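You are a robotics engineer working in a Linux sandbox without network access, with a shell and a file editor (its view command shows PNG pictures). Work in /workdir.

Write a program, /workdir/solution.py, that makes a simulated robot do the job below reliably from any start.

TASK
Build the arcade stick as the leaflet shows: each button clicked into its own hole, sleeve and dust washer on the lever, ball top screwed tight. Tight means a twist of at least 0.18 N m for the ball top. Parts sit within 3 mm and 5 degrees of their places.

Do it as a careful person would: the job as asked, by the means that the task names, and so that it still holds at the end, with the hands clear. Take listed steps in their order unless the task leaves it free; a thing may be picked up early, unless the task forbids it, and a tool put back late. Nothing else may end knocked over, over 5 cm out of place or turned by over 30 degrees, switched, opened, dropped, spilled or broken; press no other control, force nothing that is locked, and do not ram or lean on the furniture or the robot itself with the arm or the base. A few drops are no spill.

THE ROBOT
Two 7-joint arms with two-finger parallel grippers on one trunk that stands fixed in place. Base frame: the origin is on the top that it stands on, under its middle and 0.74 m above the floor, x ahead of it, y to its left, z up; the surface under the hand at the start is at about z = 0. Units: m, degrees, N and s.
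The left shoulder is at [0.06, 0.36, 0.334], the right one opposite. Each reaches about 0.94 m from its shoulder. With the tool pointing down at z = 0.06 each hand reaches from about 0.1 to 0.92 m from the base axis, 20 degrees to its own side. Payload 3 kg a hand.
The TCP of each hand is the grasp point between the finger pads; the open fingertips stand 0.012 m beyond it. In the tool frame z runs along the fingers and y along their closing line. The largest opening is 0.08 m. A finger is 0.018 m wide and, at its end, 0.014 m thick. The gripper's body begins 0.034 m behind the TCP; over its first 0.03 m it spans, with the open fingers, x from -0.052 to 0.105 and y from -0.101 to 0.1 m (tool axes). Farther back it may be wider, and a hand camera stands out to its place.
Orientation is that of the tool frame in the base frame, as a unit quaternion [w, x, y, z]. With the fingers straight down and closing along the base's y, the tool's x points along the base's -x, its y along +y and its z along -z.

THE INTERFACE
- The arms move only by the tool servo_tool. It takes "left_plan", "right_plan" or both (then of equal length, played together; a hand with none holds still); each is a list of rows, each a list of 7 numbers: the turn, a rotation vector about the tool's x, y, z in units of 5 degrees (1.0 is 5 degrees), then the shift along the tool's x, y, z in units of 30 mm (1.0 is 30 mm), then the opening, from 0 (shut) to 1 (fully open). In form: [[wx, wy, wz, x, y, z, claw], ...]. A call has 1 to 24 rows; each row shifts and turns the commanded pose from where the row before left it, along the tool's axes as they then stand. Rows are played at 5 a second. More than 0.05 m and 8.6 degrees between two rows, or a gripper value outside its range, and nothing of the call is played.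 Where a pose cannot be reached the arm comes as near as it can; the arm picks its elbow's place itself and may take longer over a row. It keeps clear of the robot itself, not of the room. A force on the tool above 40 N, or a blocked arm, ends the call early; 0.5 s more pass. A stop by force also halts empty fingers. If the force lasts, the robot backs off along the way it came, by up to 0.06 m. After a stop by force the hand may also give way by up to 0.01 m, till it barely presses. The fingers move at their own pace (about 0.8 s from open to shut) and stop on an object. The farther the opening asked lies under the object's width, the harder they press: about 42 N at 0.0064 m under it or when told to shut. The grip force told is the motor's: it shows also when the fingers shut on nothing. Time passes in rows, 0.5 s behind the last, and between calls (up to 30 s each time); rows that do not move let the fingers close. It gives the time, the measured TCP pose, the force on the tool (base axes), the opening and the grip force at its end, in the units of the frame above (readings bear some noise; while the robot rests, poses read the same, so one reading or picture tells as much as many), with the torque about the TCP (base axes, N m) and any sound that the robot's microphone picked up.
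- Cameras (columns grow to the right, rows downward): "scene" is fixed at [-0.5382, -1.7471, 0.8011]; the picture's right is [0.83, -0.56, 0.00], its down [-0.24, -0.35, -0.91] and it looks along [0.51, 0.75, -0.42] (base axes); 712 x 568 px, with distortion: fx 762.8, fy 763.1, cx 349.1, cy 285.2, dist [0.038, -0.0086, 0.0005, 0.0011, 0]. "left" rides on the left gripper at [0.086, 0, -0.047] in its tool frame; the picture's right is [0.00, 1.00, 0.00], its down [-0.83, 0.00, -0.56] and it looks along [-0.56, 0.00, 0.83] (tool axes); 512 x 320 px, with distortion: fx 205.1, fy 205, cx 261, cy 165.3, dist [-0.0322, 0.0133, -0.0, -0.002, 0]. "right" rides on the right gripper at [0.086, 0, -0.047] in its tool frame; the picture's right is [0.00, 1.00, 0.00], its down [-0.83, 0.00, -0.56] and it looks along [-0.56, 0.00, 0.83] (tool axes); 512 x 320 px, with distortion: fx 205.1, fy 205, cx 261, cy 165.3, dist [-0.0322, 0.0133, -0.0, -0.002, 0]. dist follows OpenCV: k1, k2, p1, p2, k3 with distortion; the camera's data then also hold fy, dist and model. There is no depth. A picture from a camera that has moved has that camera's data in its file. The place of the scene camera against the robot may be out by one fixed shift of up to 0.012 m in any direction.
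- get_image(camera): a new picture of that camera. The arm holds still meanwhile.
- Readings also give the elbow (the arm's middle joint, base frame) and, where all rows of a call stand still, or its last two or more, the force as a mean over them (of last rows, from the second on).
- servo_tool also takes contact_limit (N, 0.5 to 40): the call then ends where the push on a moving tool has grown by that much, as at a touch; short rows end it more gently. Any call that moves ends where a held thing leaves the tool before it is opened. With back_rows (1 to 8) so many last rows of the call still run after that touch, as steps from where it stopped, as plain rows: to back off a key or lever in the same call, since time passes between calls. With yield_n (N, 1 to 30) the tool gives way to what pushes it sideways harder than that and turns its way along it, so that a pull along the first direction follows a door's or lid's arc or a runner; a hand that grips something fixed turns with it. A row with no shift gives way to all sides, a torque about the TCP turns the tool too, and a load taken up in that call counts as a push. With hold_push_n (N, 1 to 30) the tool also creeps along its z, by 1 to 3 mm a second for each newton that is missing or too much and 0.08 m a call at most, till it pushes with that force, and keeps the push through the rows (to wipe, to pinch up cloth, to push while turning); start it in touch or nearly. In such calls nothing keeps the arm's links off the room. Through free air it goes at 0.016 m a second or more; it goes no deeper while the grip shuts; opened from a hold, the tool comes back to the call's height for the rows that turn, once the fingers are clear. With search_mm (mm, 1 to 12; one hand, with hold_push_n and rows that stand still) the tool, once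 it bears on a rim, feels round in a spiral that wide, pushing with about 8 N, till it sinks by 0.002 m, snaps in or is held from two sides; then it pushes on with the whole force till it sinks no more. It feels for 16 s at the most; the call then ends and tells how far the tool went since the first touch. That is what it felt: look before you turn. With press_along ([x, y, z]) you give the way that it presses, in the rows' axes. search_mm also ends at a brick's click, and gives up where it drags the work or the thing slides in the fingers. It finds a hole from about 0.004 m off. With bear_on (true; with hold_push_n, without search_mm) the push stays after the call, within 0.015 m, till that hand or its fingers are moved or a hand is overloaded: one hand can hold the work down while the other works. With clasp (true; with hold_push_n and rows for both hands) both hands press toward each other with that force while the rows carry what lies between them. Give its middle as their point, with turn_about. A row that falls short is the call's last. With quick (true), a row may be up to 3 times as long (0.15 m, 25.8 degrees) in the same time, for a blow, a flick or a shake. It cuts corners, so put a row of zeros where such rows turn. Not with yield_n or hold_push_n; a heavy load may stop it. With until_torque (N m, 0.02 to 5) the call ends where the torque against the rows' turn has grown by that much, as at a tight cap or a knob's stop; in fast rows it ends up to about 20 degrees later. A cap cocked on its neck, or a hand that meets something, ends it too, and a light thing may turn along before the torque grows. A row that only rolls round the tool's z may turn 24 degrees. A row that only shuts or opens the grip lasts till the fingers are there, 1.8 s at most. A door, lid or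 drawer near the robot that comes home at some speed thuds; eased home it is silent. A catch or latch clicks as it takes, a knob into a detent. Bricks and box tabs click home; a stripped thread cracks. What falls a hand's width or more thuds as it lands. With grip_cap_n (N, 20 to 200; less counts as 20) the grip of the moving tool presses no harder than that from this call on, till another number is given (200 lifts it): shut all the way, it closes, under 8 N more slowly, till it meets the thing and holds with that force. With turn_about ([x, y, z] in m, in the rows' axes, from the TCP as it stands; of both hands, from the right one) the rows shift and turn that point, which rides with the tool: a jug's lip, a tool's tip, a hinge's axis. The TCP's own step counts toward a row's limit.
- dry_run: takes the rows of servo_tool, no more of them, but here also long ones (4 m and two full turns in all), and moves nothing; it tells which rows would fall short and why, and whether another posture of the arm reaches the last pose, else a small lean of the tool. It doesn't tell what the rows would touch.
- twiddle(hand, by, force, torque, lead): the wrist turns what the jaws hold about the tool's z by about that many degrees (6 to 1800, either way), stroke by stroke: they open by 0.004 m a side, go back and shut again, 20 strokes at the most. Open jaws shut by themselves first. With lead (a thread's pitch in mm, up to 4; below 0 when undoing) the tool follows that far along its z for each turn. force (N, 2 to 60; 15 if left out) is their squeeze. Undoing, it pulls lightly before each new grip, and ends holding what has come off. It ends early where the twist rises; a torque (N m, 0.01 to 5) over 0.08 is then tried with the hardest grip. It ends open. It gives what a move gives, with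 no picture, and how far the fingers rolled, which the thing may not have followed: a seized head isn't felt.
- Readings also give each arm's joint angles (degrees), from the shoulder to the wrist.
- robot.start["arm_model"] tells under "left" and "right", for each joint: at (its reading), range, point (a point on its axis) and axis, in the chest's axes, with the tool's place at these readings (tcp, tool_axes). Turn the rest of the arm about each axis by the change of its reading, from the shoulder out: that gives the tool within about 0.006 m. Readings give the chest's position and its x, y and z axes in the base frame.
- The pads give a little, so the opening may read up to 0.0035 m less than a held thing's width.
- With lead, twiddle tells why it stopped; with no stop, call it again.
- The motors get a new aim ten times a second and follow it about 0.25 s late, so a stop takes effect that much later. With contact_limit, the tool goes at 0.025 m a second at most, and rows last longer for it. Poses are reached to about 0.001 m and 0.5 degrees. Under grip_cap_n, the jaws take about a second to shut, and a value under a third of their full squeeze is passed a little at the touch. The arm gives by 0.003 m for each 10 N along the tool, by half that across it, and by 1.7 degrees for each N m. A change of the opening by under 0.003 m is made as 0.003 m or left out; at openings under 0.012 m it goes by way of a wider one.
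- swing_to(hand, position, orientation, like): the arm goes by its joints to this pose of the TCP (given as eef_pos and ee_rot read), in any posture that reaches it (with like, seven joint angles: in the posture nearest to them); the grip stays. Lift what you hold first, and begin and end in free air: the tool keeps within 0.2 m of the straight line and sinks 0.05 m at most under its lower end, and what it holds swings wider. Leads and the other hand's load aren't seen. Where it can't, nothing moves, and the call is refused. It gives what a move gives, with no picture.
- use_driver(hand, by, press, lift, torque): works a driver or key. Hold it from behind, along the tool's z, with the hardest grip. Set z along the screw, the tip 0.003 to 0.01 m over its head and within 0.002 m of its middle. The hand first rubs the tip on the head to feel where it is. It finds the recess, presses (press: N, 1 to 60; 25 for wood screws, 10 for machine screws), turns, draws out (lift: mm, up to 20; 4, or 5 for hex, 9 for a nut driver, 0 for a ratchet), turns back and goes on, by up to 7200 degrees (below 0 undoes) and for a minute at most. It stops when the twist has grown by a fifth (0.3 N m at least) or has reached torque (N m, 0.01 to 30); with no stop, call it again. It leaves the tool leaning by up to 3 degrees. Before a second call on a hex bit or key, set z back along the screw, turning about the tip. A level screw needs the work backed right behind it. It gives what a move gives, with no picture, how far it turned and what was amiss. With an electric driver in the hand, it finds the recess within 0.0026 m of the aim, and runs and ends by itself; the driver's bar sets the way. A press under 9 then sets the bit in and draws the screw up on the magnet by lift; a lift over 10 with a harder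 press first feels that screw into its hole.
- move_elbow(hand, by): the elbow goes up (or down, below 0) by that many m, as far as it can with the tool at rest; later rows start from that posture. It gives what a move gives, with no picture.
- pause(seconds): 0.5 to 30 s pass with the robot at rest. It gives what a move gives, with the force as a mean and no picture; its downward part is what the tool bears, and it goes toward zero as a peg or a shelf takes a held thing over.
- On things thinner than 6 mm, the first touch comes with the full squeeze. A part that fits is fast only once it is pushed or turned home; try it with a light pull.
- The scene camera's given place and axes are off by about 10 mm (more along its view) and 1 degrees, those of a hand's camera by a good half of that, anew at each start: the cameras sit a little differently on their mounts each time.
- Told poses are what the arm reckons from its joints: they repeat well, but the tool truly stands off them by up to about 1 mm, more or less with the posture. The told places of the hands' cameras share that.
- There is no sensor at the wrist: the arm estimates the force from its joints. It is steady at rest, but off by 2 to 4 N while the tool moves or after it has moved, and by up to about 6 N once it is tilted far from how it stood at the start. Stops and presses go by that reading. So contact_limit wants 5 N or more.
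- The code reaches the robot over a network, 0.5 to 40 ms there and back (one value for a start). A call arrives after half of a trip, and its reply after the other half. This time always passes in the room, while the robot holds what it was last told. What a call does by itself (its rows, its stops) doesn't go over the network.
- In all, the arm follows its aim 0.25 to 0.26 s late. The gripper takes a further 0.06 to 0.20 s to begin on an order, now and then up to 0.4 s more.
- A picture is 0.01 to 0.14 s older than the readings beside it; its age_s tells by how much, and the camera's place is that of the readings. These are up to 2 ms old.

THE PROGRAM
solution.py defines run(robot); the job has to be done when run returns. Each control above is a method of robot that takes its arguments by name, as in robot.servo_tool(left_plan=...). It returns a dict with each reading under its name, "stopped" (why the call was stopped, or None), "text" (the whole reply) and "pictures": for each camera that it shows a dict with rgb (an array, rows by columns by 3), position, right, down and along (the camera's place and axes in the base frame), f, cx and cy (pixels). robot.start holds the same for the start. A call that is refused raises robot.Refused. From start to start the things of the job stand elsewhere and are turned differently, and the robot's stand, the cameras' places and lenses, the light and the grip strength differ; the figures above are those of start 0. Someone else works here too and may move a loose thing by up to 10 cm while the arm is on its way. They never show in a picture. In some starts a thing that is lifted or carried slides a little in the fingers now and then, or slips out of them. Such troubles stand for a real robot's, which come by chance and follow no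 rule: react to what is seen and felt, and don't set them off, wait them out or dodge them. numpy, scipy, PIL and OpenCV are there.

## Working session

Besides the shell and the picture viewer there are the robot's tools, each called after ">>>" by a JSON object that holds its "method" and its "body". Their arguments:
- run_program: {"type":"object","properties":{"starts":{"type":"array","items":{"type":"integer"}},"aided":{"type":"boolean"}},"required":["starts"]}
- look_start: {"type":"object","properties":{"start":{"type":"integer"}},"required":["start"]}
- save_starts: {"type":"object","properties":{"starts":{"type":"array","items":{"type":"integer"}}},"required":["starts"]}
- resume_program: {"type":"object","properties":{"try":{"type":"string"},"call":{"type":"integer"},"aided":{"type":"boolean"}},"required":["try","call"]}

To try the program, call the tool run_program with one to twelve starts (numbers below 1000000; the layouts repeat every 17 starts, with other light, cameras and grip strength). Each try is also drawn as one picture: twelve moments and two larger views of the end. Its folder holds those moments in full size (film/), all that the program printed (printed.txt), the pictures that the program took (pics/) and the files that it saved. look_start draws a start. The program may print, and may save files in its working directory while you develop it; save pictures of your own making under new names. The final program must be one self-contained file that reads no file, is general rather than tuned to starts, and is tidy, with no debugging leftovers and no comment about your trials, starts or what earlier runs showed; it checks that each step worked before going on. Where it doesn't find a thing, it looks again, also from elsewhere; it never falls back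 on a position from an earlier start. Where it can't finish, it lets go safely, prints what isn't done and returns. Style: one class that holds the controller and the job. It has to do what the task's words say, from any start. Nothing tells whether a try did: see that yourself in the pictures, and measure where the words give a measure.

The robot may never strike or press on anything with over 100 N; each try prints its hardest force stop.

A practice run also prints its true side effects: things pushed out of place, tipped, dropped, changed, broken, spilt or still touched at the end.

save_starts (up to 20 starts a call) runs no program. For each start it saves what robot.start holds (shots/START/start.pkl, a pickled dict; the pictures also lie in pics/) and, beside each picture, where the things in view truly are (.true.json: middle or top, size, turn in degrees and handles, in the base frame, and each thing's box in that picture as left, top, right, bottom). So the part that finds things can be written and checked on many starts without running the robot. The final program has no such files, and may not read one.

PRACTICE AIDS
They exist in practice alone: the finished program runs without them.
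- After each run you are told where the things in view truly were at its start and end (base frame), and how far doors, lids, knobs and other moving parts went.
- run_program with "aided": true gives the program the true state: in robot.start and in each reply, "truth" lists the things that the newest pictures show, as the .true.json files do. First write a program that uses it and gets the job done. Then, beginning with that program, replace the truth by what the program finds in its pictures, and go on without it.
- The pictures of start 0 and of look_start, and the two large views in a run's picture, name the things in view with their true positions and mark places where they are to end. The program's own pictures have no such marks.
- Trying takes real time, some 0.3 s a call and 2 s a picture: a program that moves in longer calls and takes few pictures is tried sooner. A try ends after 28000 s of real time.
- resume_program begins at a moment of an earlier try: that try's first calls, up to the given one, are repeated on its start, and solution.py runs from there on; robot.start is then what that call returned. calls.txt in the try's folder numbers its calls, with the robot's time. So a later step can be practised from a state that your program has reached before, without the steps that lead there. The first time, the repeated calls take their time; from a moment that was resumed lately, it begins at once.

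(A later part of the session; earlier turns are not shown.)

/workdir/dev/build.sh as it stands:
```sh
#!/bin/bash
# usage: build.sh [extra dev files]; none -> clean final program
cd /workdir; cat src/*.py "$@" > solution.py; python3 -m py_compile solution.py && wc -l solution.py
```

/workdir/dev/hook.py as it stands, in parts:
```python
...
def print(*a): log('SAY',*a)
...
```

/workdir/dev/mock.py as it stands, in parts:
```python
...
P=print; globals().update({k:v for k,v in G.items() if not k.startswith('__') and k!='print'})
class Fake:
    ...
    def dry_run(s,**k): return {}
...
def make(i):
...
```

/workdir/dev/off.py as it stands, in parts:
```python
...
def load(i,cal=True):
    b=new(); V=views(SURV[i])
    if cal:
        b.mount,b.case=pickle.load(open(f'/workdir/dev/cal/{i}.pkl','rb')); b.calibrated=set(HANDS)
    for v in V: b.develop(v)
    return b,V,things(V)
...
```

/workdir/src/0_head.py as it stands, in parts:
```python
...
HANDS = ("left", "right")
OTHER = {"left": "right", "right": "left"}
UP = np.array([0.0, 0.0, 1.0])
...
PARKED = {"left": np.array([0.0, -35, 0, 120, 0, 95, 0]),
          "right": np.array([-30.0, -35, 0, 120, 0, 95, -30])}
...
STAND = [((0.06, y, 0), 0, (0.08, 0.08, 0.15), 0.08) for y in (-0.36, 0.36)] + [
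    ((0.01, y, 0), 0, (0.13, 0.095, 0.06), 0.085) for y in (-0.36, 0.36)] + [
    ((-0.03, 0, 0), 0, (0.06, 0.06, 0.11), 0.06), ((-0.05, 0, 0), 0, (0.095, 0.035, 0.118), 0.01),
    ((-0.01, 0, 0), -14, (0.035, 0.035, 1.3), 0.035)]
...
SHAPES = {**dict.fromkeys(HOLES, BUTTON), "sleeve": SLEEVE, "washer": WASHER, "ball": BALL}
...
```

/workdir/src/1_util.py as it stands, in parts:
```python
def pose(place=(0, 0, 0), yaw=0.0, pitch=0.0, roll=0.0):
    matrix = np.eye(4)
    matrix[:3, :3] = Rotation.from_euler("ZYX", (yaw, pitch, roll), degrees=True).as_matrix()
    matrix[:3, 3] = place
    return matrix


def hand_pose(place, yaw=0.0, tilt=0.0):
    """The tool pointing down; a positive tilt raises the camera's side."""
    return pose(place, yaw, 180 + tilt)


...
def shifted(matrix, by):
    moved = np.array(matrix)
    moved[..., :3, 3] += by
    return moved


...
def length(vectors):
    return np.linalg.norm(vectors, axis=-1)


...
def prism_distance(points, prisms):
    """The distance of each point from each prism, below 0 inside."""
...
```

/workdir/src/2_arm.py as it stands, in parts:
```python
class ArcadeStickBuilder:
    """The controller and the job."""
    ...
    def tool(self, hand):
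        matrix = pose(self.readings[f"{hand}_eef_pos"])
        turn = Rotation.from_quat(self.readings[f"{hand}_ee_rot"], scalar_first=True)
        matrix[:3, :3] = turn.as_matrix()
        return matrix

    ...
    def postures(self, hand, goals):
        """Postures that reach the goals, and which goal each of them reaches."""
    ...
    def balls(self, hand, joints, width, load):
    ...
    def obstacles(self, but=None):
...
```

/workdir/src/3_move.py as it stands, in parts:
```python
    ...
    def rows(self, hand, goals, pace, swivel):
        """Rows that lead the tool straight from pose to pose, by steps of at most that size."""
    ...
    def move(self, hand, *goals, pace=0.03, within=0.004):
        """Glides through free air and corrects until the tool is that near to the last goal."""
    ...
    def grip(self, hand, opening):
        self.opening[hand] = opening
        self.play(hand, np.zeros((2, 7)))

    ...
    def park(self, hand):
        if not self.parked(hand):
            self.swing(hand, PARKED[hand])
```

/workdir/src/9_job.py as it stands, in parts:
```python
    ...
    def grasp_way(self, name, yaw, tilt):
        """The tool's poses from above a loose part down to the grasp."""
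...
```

>>> {"method": "run_program", "body": {"starts": [3,16,4], "aided": true}}

```text
start 3: the program ran to its end; ended at 1365 s after 852 calls; force stops 4, the hardest at 43 N; side effects: none; picture: runs/019_start3/film.png
truly, at the start (base frame, m): arcade stick case middle [0.351, -0.459, 0.044], turned -94.0 degrees; shaft sleeve middle [0.197, -0.401, 0.015], turned -27.0 degrees; dust washer middle [0.371, -0.25, 0.023], turned 91.0 degrees; orange arcade button middle [0.179, -0.722, 0.017], turned 1.0 degrees; pink arcade button middle [0.203, -0.596, 0.017], turned 30.0 degrees; white arcade button middle [0.208, -0.474, 0.017], turned -98.0 degrees; teal arcade button middle [0.14, -0.632, 0.017], turned -92.0 degrees; blue arcade button middle [0.277, -0.675, 0.017], turned 102.0 degrees; yellow arcade button middle [0.42, -0.662, 0.017], turned -170.0 degrees; ball top middle [0.203, -0.24, 0.017], turned -8.0 degrees; blue plug middle [0.414, -0.091, 0.006], turned 90.0 degrees; blue plug middle [0.414, -0.036, 0.006], turned 90.0 degrees; wiring chart middle [0.639, 0.16, 0.14], turned -90.0 degrees; green plug middle [0.414, 0.021, 0.006], turned 90.0 degrees; green plug middle [0.414, 0.076, 0.006], turned 90.0 degrees; arcade stick leaflet middle [0.611, -0.4, 0.133], turned -87.0 degrees
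truly, at the end (base frame, m): arcade stick case middle [0.351, -0.459, 0.044], turned -94.0 degrees; shaft sleeve middle [0.197, -0.401, 0.015], turned -27.0 degrees; dust washer middle [0.371, -0.25, 0.023], turned 91.0 degrees; orange arcade button middle [0.34, -0.504, 0.045], turned 80.0 degrees; pink arcade button middle [0.375, -0.554, 0.045], turned -71.0 degrees; white arcade button middle [0.329, -0.463, 0.045], turned -146.0 degrees; teal arcade button middle [0.381, -0.513, 0.045], turned -87.0 degrees; blue arcade button middle [0.334, -0.545, 0.045], turned 93.0 degrees; yellow arcade button middle [0.37, -0.472, 0.045], turned -125.0 degrees; ball top middle [0.203, -0.24, 0.017], turned -8.0 degrees
real 1475 done 6

start 16: the program ran to its end; ended at 1021 s after 586 calls; force stops 1, the hardest at 40 N; side effects: none; picture: runs/019_start16/film.png
truly, at the start (base frame, m): arcade stick case middle [0.34, -0.33, 0.044], turned -90.0 degrees; shaft sleeve middle [0.136, -0.145, 0.015], turned -57.0 degrees; dust washer middle [0.33, -0.115, 0.023], turned 90.0 degrees; orange arcade button middle [0.193, -0.361, 0.017], turned 45.0 degrees; pink arcade button middle [0.176, -0.258, 0.017], turned -142.0 degrees; white arcade button middle [0.246, -0.591, 0.017], turned -72.0 degrees; teal arcade button middle [0.134, -0.628, 0.017], turned -49.0 degrees; blue arcade button middle [0.388, -0.6, 0.017], turned 4.0 degrees; yellow arcade button middle [0.354, -0.514, 0.017], turned -67.0 degrees; ball top middle [0.451, -0.154, 0.017], turned 91.0 degrees; blue plug middle [0.414, 0.009, 0.006], turned 90.0 degrees; blue plug middle [0.414, 0.064, 0.006], turned 90.0 degrees; green plug middle [0.414, 0.121, 0.006],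 turned 90.0 degrees; arcade stick leaflet middle [0.605, -0.282, 0.133], turned -95.0 degrees; green plug middle [0.414, 0.176, 0.006], turned 90.0 degrees; peg block middle [0.33, -0.115, 0.014], turned -90.0 degrees
truly, at the end (base frame, m): arcade stick case middle [0.34, -0.33, 0.044], turned -90.0 degrees; shaft sleeve middle [0.136, -0.145, 0.015], turned -57.0 degrees; dust washer middle [0.33, -0.115, 0.023], turned 90.0 degrees; orange arcade button middle [0.193, -0.361, 0.017], turned 45.0 degrees; pink arcade button middle [0.371, -0.423, 0.045], turned -54.0 degrees; white arcade button middle [0.246, -0.591, 0.017], turned -72.0 degrees; teal arcade button middle [0.134, -0.628, 0.017], turned -49.0 degrees; blue arcade button middle [0.388, -0.6, 0.017], turned 4.0 degrees; yellow arcade button middle [0.354, -0.514, 0.017], turned -67.0 degrees; ball top middle [0.451, -0.154, 0.017], turned 91.0 degrees
real 1239 done 0

start 4: the program ran to its end; ended at 724 s after 475 calls; force stops 1, the hardest at 40 N; side effects: arcade ball is still touched; picture: runs/019_start4/film.png
truly, at the start (base frame, m): arcade stick case middle [0.33, -0.109, 0.044], turned -87.0 degrees; shaft sleeve middle [0.446, -0.096, 0.015], turned -80.0 degrees; dust washer middle [0.268, 0.125, 0.023], turned 113.0 degrees; orange arcade button middle [0.241, -0.341, 0.017], turned -93.0 degrees; pink arcade button middle [0.106, -0.175, 0.017], turned 127.0 degrees; white arcade button middle [0.469, -0.315, 0.017], turned 1.0 degrees; teal arcade button middle [0.199, -0.24, 0.017], turned 31.0 degrees; blue arcade button middle [0.192, -0.179, 0.017], turned -67.0 degrees; yellow arcade button middle [0.441, -0.383, 0.017], turned -80.0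 degrees; ball top middle [0.156, 0.165, 0.017], turned -66.0 degrees; gamepad leaflet middle [0.469, -0.66, 0.133], turned -90.0 degrees; arcade stick leaflet middle [0.574, -0.062, 0.133], turned -90.0 degrees; blue plug middle [0.414, 0.209, 0.006], turned 90.0 degrees
truly, at the end (base frame, m): arcade stick case middle [0.33, -0.109, 0.044], turned -87.0 degrees; shaft sleeve middle [0.334, -0.031, 0.063], turned -57.0 degrees; dust washer middle [0.333, -0.031, 0.053], turned 90.0 degrees; orange arcade button middle [0.324, -0.156, 0.045], turned -79.0 degrees; pink arcade button middle [0.366, -0.2, 0.045], turned 143.0 degrees; white arcade button middle [0.308, -0.116, 0.045], turned 136.0 degrees; teal arcade button middle [0.367, -0.159, 0.045], turned 71.0 degrees; blue arcade button middle [0.324, -0.197, 0.045], turned -66.0 degrees; yellow arcade button middle [0.351, -0.12, 0.045], turned -46.0 degrees; ball top middle [0.373, -0.536, 0.546], turned 157.0 degrees
real 891 done 8
```

```bash
cd /workdir; for d in runs/019_*; do echo "## $d"; grep -a "^SAY\|^plan_gr\|Error\|DRY\|search_mm" $d/log.txt | sed 's/\[[0-9.]*s\]//; s/  */ /g; s/\. / /g' | cut -c1-170 | head -32; done
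```

```text
## runs/019_start16
plan_grasp left 7.0 yaw -10 tilt 18 [ 68 39 8 101 15 49 54.]
 DRY left hand would fall short: row 1 (row 1: the arm would meet the robot's body; short by 0.02 m and 0.0 degrees; no clear posture reaches the last pose from here; it 
SAY pink: the left arm would fall short
plan_grasp right 8.7 yaw -160 tilt 6 [ -6 -3 14 172 -159 -6 -33.]
SAY pink: the right arm was held up (stopped in row 5 (right hand): the arm was blocked (arm near the robot's body); the commanded pose is now the measured one)
SAY pink: the right arm was held up (out of reach)
SAY pink: the right arm was held up (stopped in row 1 (right hand): the force on the tool passed its limit at 40 N (the readings are from after the stop); the commanded p
SAY pink: it can't be found
SAY pink: it can't be found
SAY pink: it can't be found
plan_grasp right 3.3 yaw 70 tilt -0 [ -9 -15 -3 172 -2 23 -80.]
SAY pink: it isn't where it was
SAY pink: it can't be found
SAY pink: it can't be found
SAY pink: it can't be found
SAY pink: it can't be found
SAY Stopped: gave up on the pink
## runs/019_start3
plan_grasp right 5.1 yaw 50 tilt -0 [ -25 17 -42 149 -148 -22 34.]
plan_grasp right 3.8 yaw -60 tilt 6 [-65 -3 -9 172 -7 17 -8.]
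plan_grasp right 2.9 yaw -110 tilt -0 [-31 16 -8 143 6 21 66.]
plan_grasp right 2.6 yaw 40 tilt -0 [-51 7 -4 159 2 14 -97.]
plan_grasp right 2.8 yaw -40 tilt -0 [-64 7 -7 159 3 14 -34.]
plan_grasp right 7.7 yaw 10 tilt 6 [ 29 17 -73 163 -143 -20 90.]
plan_grasp right 10.4 yaw -240 tilt -6 [ -1 5 -32 168 -158 -14 5.]
 DRY right hand would fall short: row 1, 2 (row 1: the arm would meet the robot's body; short by 0.025 m and 0.0 degrees; no clear posture reaches the last pose from here
SAY sleeve: the right arm would fall short
plan_grasp right 10.9 yaw -180 tilt -6 [-52 7 47 167 159 -15 16.]
 DRY right hand would fall short: row 1 (row 1: the arm would meet the robot's body; short by 0.025 m and 1.0 degrees; no clear posture reaches the last pose from here; i
SAY sleeve: the right arm would fall short
plan_grasp right 14.4 yaw -160 tilt -6 [-36 5 35 168 159 -15 -1.]
 DRY right hand would fall short: row 1, 2 (row 1: the arm would meet the robot's body; short by 0.027 m and 1.0 degrees; no clear posture reaches the last pose from here
SAY sleeve: the right arm would fall short
plan_grasp right 11.5 yaw 30 tilt 18 [ -18 15 27 162 148 -25 -169.]
SAY sleeve: the right arm was held up (out of reach)
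plan_grasp right 14.7 yaw -210 tilt -6 [-70 9 60 167 159 -16 41.]
 DRY right hand would fall short: row 1 (row 1: the arm would meet the robot's body; short by 0.023 m and 1.0 degrees; no clear posture reaches the last pose from here; i
SAY sleeve: the right arm would fall short
plan_grasp right 11.8 yaw -70 tilt 18 [ -92 24 64 162 155 -23 -114.]
 DRY right hand would fall short: row 1 (row 1: the arm would meet the robot's body; short by 0.025 m and 1.0 degrees; no clear posture reaches the last pose from here; i
SAY sleeve: the right arm would fall short
plan_grasp left 8.9 yaw 30 tilt 18 [75 57 1 69 21 50 93.]
SAY sleeve: the left arm was held up (out of reach)
plan_grasp right 17.5 yaw 30 tilt 18 [ -17 15 27 162 149 -25 -169.]
 DRY right hand would fall short: row 1, 2 (row 1: the arm would meet the robot's body; short by 0.021 m and 0.0 degrees; no clear posture reaches the last pose from here
SAY sleeve: the right arm would fall short
plan_grasp right 18.2 yaw -240 tilt -6 [ -1 5 -32 168 -158 -14 5.]
 DRY right hand would fall short: row 1 (row 1: the arm would meet the robot's body; short by 0.021 m and 1.0 degrees; no clear posture reaches the last pose from here; i
SAY sleeve: the right arm would fall short
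plan_grasp right 16.1 yaw -250 tilt -18 [ -25 14 -21 162 -149 -24 -7.]
## runs/019_start4
SAY pink: the left arm was held up (out of reach)
SAY pink: the left arm was held up (out of reach)
plan_grasp left 4.3 yaw -90 tilt -6 [ 81 22 4 134 -3 18 -3.]
SAY pink: it isn't where it was
plan_grasp left 3.6 yaw -40 tilt -0 [ 73 20 2 136 -2 24 37.]
plan_grasp left 5.8 yaw 10 tilt 6 [ 75 33 1 112 9 36 78.]
 DRY left hand would fall short: row 1, 2 (row 1: the arm would meet the robot's body; short by 0.023 m and 0.0 degrees; no clear posture reaches the last pose from here;
SAY teal: the left arm would fall short
plan_grasp left 6.7 yaw -120 tilt -6 [ 69 32 7 116 1 28 -46.]
plan_grasp right 3.4 yaw -60 tilt -0 [ 0 7 -3 159 1 14 56.]
plan_grasp left 3.0 yaw -10 tilt -0 [ 77 25 -0 126 0 29 66.]
plan_grasp left 3.3 yaw -150 tilt -6 [ 68 49 8 84 0 46 -77.]
plan_grasp right 2.5 yaw 0 tilt -0 [ 7 10 -1 154 1 17 6.]
plan_grasp right 7.0 yaw -10 tilt -0 [ 35 16 -1 143 1 21 44.]
plan_grasp right 2.7 yaw -230 tilt -0 [ 61 23 5 131 -4 26 -60.]
plan_grasp right 1.4 yaw -220 tilt -0 [ 74 24 6 130 -5 26 -56.]
SAY ball: the thread hasn't caught
SAY ball: the thread hasn't caught
SAY ball: the thread hasn't caught
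SAY ball: the thread hasn't caught
SAY ball: the thread hasn't caught
SAY ball: the thread hasn't caught
SAY ball: the thread hasn't caught
SAY ball: the thread hasn't caught
SAY ball: the thread hasn't caught
SAY ball: the thread hasn't caught
SAY ball: the thread hasn't caught
SAY ball: the thread hasn't caught
SAY Stopped: gave up on the ball
```

```bash
cd /workdir
for r in 3 16 4; do echo "## $r"; grep -a -B3 "^SAY.*held up" runs/019_start$r/log.txt | grep -av "PIC\|^--\|^fit" | sed "s/ T \[[^]]*\]//; s/  */ /g; s/\.0,/,/g" | cut -c1-200 | head -14;  grep -a "passed its limit" runs/019_start$r/log.txt | sed "s/ T \[[^]]*\]//; s/  */ /g" | cut -c1-200; done; grep -ac REFUSED runs/019_*/log.txt
```

```text
## 3
 #404 t=637.8 swing r n0 [ 0.2097 -0.397 0.1169] w 0.03 F [ 4.1 -3.5 -1.3] ('dq 0', [-26, 4, 31, 162, 161, -30, -187.0]) 
 REFUSED swing_to it found no way there; nothing moved [ -18. 15. 27. 162. 148. -25. -169.] [ 0.204 -0.399 0.077]
 #405 t=640.1 servo r n11 [ 0.2066 -0.3986 0.0885] w 0.03 F [ 1.2 -3. 0.4] {'right hand out of reach, approached as far as the arm can': "row 9 (row 9: the arm would meet the robot's body; short by 0.
SAY sleeve: the right arm was held up (out of reach)
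 #538 t=885.9 swing l n0 [ 0.3055 -0.3334 0.3628] w 0.0294 F [ 0.2 0.4 -0.7] ('dq 1', [66, 25, 2, 85, 19, 56, 75.0]) 
 REFUSED swing_to it found no way there; nothing moved [75. 57. 1. 69. 21. 50. 93.] [ 0.205 -0.399 0.077]
 #539 t=890.1 servo l n11 [ 0.2396 -0.3937 0.1656] w 0.0294 F [-0.9 -0.7 0.7] {'left hand out of reach, approached as far as the arm can': 'row 8 (row 8: the arm would meet the other arm; short by 0.0
SAY sleeve: the left arm was held up (out of reach)
 #131 t=190.2 servo r n17 [ 0.3714 -0.4731 0.0738] w 0.0 F [ 2.1 -1.3 1. ] {'contact_limit': 24} {'stopped': 'stopped in row 11 (right hand): the force on the tool passed its limit at 40 N (the readin
 #159 t=225.2 servo r n17 [ 0.3344 -0.546 0.0743] w 0.0 F [ 4.2 -0.4 1.2] {'contact_limit': 24} {'stopped': 'stopped in row 12 (right hand): the force on the tool passed its limit at 40 N (the reading
 #187 t=261.9 servo r n17 [ 0.3403 -0.5048 0.0738] w 0.0 F [ 1.4 -2. -1.1] {'contact_limit': 24} {'stopped': 'stopped in row 9 (right hand): the force on the tool passed its limit at 40 N (the reading
 #219 t=308.1 servo r n17 [ 0.3293 -0.4635 0.0735] w 0.0 F [-0.5 -0.8 3.7] {'contact_limit': 24} {'stopped': 'stopped in row 10 (right hand): the force on the tool passed its limit at 43 N (the readin
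## 16
 #96 t=155.1 servo r n1 [ 0.2179 -0.3024 0.0294] w 0.05 F [-0.7 2. 0.6] 
 #97 t=156.3 servo r n2 [ 0.2178 -0.3025 0.0293] w 0.0311 F [ 0.6 1.5 -1.5] 
 #98 t=158.2 servo r n8 [ 0.2184 -0.3017 0.0507] w 0.0311 F [-0.7 0.7 0.6] {'stopped': "stopped in row 5 (right hand): the arm was blocked (arm near the robot's body); the commanded pose is now the me
SAY pink: the right arm was held up (stopped in row 5 (right hand): the arm was blocked (arm near the robot's body); the commanded pose is now the measured one)
 REFUSED swing_to it found no way there; nothing moved [-11. -5. -1. 167. -3. 24. -9.] [ 0.373 -0.424 0.102]
 #101 t=165.0 servo r n17 [ 0.4363 -0.2826 0.2026] w 0.0311 F [-0.4 3.1 -1.1] 
 #102 t=168.3 servo r n16 [ 0.4008 -0.4147 0.1206] w 0.0311 F [-0.3 -0.2 0.3] {'right hand out of reach, approached as far as the arm can': 'row 14 (row 14: joint 6, 7 at its end (1 is at the shoulder
SAY pink: the right arm was held up (out of reach)
 #117 t=190.1 servo r n9 [ 0.3716 -0.4232 0.0821] w 0.0 F [1. 0.6 0.2] {'contact_limit': 10} 
 #118 t=193.8 servo r n18 [ 0.3713 -0.4227 0.0745] w 0.0 F [-1.1 0.7 -0.8] {'contact_limit': 24} {'stopped': "stopped in row 16 (right hand): the force on the tool changed by as much as was asked; the
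 #119 t=194.4 servo r n4 [ 0.3718 -0.4226 0.0738] w 0.0018 F [ 1.8 0.7 -1.3] {'stopped': 'stopped in row 1 (right hand): the force on the tool passed its limit at 40 N (the readings are from after the
SAY pink: the right arm was held up (stopped in row 1 (right hand): the force on the tool passed its limit at 40 N (the readings are from after the stop); the commanded pose is now the measured one)
 #119 t=194.4 servo r n4 [ 0.3718 -0.4226 0.0738] w 0.0018 F [ 1.8 0.7 -1.3] {'stopped': 'stopped in row 1 (right hand): the force on the tool passed its limit at 40 N (the readings are from after the
SAY pink: the right arm was held up (stopped in row 1 (right hand): the force on the tool passed its limit at 40 N (the readings are from after the stop); the commanded pose is now the measured one)
## 4
 #41 t=64.4 servo l n11 [ 0.0529 -0.1138 0.3138] w 0.08 F [0.5 0.8 1.4] 
 REFUSED swing_to it found no way there; nothing moved [ 88. 9. 0. 141. -24. 23. 66.] [ 0.076 -0.148 0.15 ]
 #42 t=67.6 servo l n11 [ 0.0708 -0.1416 0.2299] w 0.08 F [-0.3 1.1 1.6] {'left hand out of reach, approached as far as the arm can': "row 7 (row 7: the arm would meet the robot's body; short by 0.016
SAY pink: the left arm was held up (out of reach)
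 #63 t=104.9 servo l n19 [ 0.0807 -0.1111 0.2608] w 0.08 F [-0.2 0.7 1. ] 
 REFUSED swing_to it found no way there; nothing moved [ 88. 9. -0. 141. -24. 22. 65.] [ 0.076 -0.147 0.148]
 #64 t=107.5 servo l n11 [ 0.0848 -0.1304 0.2227] w 0.08 F [-1.1 2.5 1.6] {'left hand out of reach, approached as far as the arm can': "row 5 (row 5: the arm would meet the robot's body; short by 0.01
SAY pink: the left arm was held up (out of reach)
 #286 t=438.8 servo r n17 [ 0.3073 -0.1164 0.0736] w 0.0002 F [ 1.9 -0.7 3.2] {'contact_limit': 24} {'stopped': 'stopped in row 12 (right hand): the force on the tool passed its limit at 40 N (the rea
runs/019_start16/log.txt:4
runs/019_start3/log.txt:54
runs/019_start4/log.txt:11
```

```bash
cd /workdir && cat > dev/t_gen.py <<'E'
from mock import *
import base64
rng=np.random.default_rng(1); OUT=[]; Z=np.zeros((0,4))
def gaps(b,h,q,op):
    c,r=b.balls(h,q,op,Z); f,fr=b.balls(OTHER[h],PARKED[OTHER[h]][None],.08,Z)
    return (prism_distance(c[:,10:],b.stand).min(2)-r[10:]).min(1),(length(c[:,:,None]-f[0])-r[:,None]-fr).min((1,2)),c,r
for i,n in((3,'sleeve'),(16,'orange'),(11,'orange'),(0,'blue')):
    b=make(i)
    for m in SHAPES:
        if m==n: break
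        b.done.append(m)
    op=2*SHAPES[n].radius+.01; O=b.obstacles(n)
    for h in HANDS:
        C=np.array(list(product(range(0,360,10),range(-42,80,6)))); W=np.array([b.grasp_way(n,*c)[-1]@pose(-.003*UP) for c in C])
        q,k=b.postures(h,W); s,o,c,r=gaps(b,h,q,op); room=(np.minimum(prism_distance(c[:,10:],O).min(2),c[:,10:,2])-r[10:]).min(1)
        g=(room>.002)&(s>-.004)&(o>.015); ids=[np.flatnonzero(g&(k==u))[0] for u in np.unique(k[g])]; ids=sorted(ids,key=lambda j:-s[j])[:30]
        P(i,n,h,len(ids))
        OUT+=[(h,f'{i}{n} {C[k[j]]} room {room[j]*1e3:.0f}',W[k[j]],q[j],op) for j in ids]
for h,tag,cen,N in(('right','own',(.06,-.36),120),('left','other',(.06,-.36),160),('left','mast',(-.02,0),140),('right','mast',(-.02,0),60)):
    M=6000; a=np.radians(rng.uniform(-70,70,M)); d=rng.uniform(.08,.26,M)
    W=np.array([hand_pose((cen[0]+d[j]*np.cos(a[j]),cen[1]+d[j]*np.sin(a[j]),rng.choice([.03,.03,.03,.08,.15])),rng.uniform(0,360),rng.choice([0,0,0,18,-18,40])) for j in range(M)])
    q,k=b.postures(h,W); u=np.unique(k,return_index=True)[1][:2500]; q,k=q[u],k[u]; s,o,c,r=gaps(b,h,q,.045); m=np.minimum(s,o-.025)
    ids=np.flatnonzero((m>0)&(m<.045)&((c[:,10:,2]-r[10:]).min(1)>0))[:N]; P(h,tag,len(ids))
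    OUT+=[(h,tag,W[k[j]],q[j],.045) for j in ids]
pickle.dump(OUT,open('/workdir/dev/probe.pkl','wb'))
open('/workdir/dev/st.py','w').write(f"import base64 as _b64\nJOBS=_pk.loads(_b64.b64decode({base64.b64encode(pickle.dumps(OUT))!r}))\n")
E
python3 dev/t_gen.py
cat > dev/e9.py <<'E'
def run(robot):
    b=ArcadeStickBuilder(robot); R=[]; t0=_tm.time()
    for h in HANDS: t=b.tool(h); b.move(h,shifted(t,[0,0,max(.40-t[2,3],.01)]))
    for h in HANDS: b.park(h)
    for h,tag,W,q,op in JOBS:
        if b.opening[h]!=op: b.grip(h,op)
        out=np.array([.12,0,0]); t=_tm.time()
        try: r=robot.dry_run(**{h+'_plan':b.rows(h,[shifted(W,out+.1*UP),shifted(W,out),W],9,179).tolist()})['text']
        except robot.Refused as e: r='REF '+str(e)
        R.append((r,_tm.time()-t)); _pk.dump(R,open('res.pkl','wb'))
        if _tm.time()-t0>700: break
E
dev/build.sh dev/hook.py dev/st.py dev/e9.py; grep -a -A3 "contact_limit': 10" runs/019_start4/log.txt | grep -a "limit': 24" | sed "s/.*servo//; s/ T \[[^]]*\]//; s/(right hand.*heard//;s/(left hand.*heard//" | cut -c1-150
```

```text
3 sleeve left 25
3 sleeve right 30
16 orange left 19
16 orange right 20
11 orange left 5
11 orange right 25
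0 blue left 7
0 blue right 30
right own 120
left other 160
left mast 140
right mast 60
1335 solution.py
 l n18 [ 0.3654 -0.2018  0.0736] w 0.0 F [-1.6  1.4  3.8] {'contact_limit': 24} {'stopped': "stopped in row 18 ': 'snap', 'stopped in row 18 (left han
 l n16 [ 0.3668 -0.1594  0.0735] w 0.0 F [-1.5  1.4  3.3] {'contact_limit': 24} {'stopped': "stopped in row 15 ': 'snap', 'stopped in row 15 (left han
 r n17 [ 0.35   -0.1205  0.0736] w 0.0 F [ 0.  -0.2  2.5] {'contact_limit': 24} {'stopped': "stopped in row 14 ': 'snap', 'stopped in row 14 (right ha
 l n17 [ 0.3238 -0.1977  0.0737] w 0.0 F [-2.5  3.   3.9] {'contact_limit': 24} {'stopped': "stopped in row 16 ': 'snap', 'stopped in row 16 (left han
 l n17 [ 0.324  -0.1561  0.0735] w 0.0 F [-1.  -0.5  3.8] {'contact_limit': 24} {'stopped': "stopped in row 17 ': 'snap', 'stopped in row 17 (left han
 r n17 [ 0.3073 -0.1164  0.0736] w 0.0002 F [ 1.9 -0.7  3.2] {'contact_limit': 24} {'stopped': 'stopped in row 12 ': 'snap', 'stopped in row 12 (right
```

>>> {"method": "run_program", "body": {"starts": [2], "aided": true}}

```text
start 2: the program ran to its end; ended at 17 s after 651 calls; force stops 0; side effects: none; picture: runs/020_start2/film.png
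truly, at the start (base frame, m): arcade stick case middle [0.35, -0.147, 0.044], turned -87.0 degrees; shaft sleeve middle [0.354, 0.024, 0.015], turned -176.0 degrees; dust washer middle [0.281, 0.086, 0.023], turned 89.0 degrees; orange arcade button middle [0.167, -0.045, 0.017], turned -52.0 degrees; pink arcade button middle [0.344, -0.341, 0.017], turned -83.0 degrees; white arcade button middle [0.2, -0.241, 0.017], turned 173.0 degrees; teal arcade button middle [0.215, -0.295, 0.017], turned 77.0 degrees; blue arcade button middle [0.25, -0.409, 0.017], turned -58.0 degrees; yellow arcade button middle [0.435, -0.336, 0.017], turned 170.0 degrees; ball top middle [0.234, 0.168, 0.017], turned 137.0 degrees; arcade stick leaflet middle [0.606, -0.164, 0.133], turned -83.0 degrees; gamepad leaflet middle [0.469, -0.66, 0.133], turned -90.0 degrees; peg block middle [0.281, 0.086, 0.014], turned -91.0 degrees; blue plug middle [0.414, 0.209, 0.006], turned 90.0 degrees; blue plug middle [0.414, 0.264, 0.006], turned 90.0 degrees; blue lead middle [0.294, 0.236, 0.003]
truly, at the end (base frame, m): arcade stick case middle [0.35, -0.147, 0.044], turned -87.0 degrees; shaft sleeve middle [0.354, 0.024, 0.015], turned -176.0 degrees; dust washer middle [0.281, 0.086, 0.023], turned 89.0 degrees; orange arcade button middle [0.167, -0.045, 0.017], turned -52.0 degrees; pink arcade button middle [0.344, -0.341, 0.017], turned -83.0 degrees; white arcade button middle [0.2, -0.241, 0.017], turned 173.0 degrees; teal arcade button middle [0.215, -0.295, 0.017], turned 77.0 degrees; blue arcade button middle [0.25, -0.409, 0.017], turned -58.0 degrees; yellow arcade button middle [0.435, -0.336, 0.017], turned 170.0 degrees; ball top middle [0.234, 0.168, 0.017],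 turned 137.0 degrees
```

```bash
cd /workdir && python3 - <<'E'
import pickle,re,collections,numpy as np
R=pickle.load(open('runs/020_start2/res.pkl','rb')); print(len(R))
C=collections.defaultdict(list)
for r,t in R: C[re.sub(r'-?[\d.]+','#',re.sub(r'^.*degrees;','',r))[:230]].append(t)
for k,v in sorted(C.items(),key=lambda x:-len(x[1]))[:10]: print(len(v),'%.2f'%np.mean(v),k)
E
```

```text
641
230 0.28 every row is in reach
213 0.63  no clear posture reaches the last pose from here; it does with the tool turned by [#, #, #] degrees about the base axes)
156 0.63  another posture of the arm reaches the last pose)
42 0.72  no clear posture reaches the last pose from here)
```

```bash
cd /workdir && ls src dev && wc -l src/*.py
```

```text
dev:
ba0.py
base.py
build.sh
cal
cal2.pkl
cam.py
e1.py
e2.py
e3.py
e4.py
e5.py
e6.py
e7.py
e8.py
e9.py
hook.py
kin.py
lay.py
lg.sh
mock.py
mont.py
off.py
probe.pkl
prof.py
reach.py
rid.py
show.py
sph.py
st.py
state.py
sub.py
t_cal.py
t_case.py
t_col.py
t_fit.py
t_gen.py
t_leaf.py
t_list.py
t_room.py
t_tmp.py
t_why.py
truth.py
vs.py

src:
0_head.py
1_util.py
2_arm.py
3_move.py
4_see.py
5_case.py
6_room.py
7_parts.py
8_survey.py
9_job.py
  106 src/0_head.py
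  111 src/1_util.py
  223 src/2_arm.py
   84 src/3_move.py
  148 src/4_see.py
   52 src/5_case.py
   81 src/6_room.py
   85 src/7_parts.py
   93 src/8_survey.py
  270 src/9_job.py
 1253 total
```

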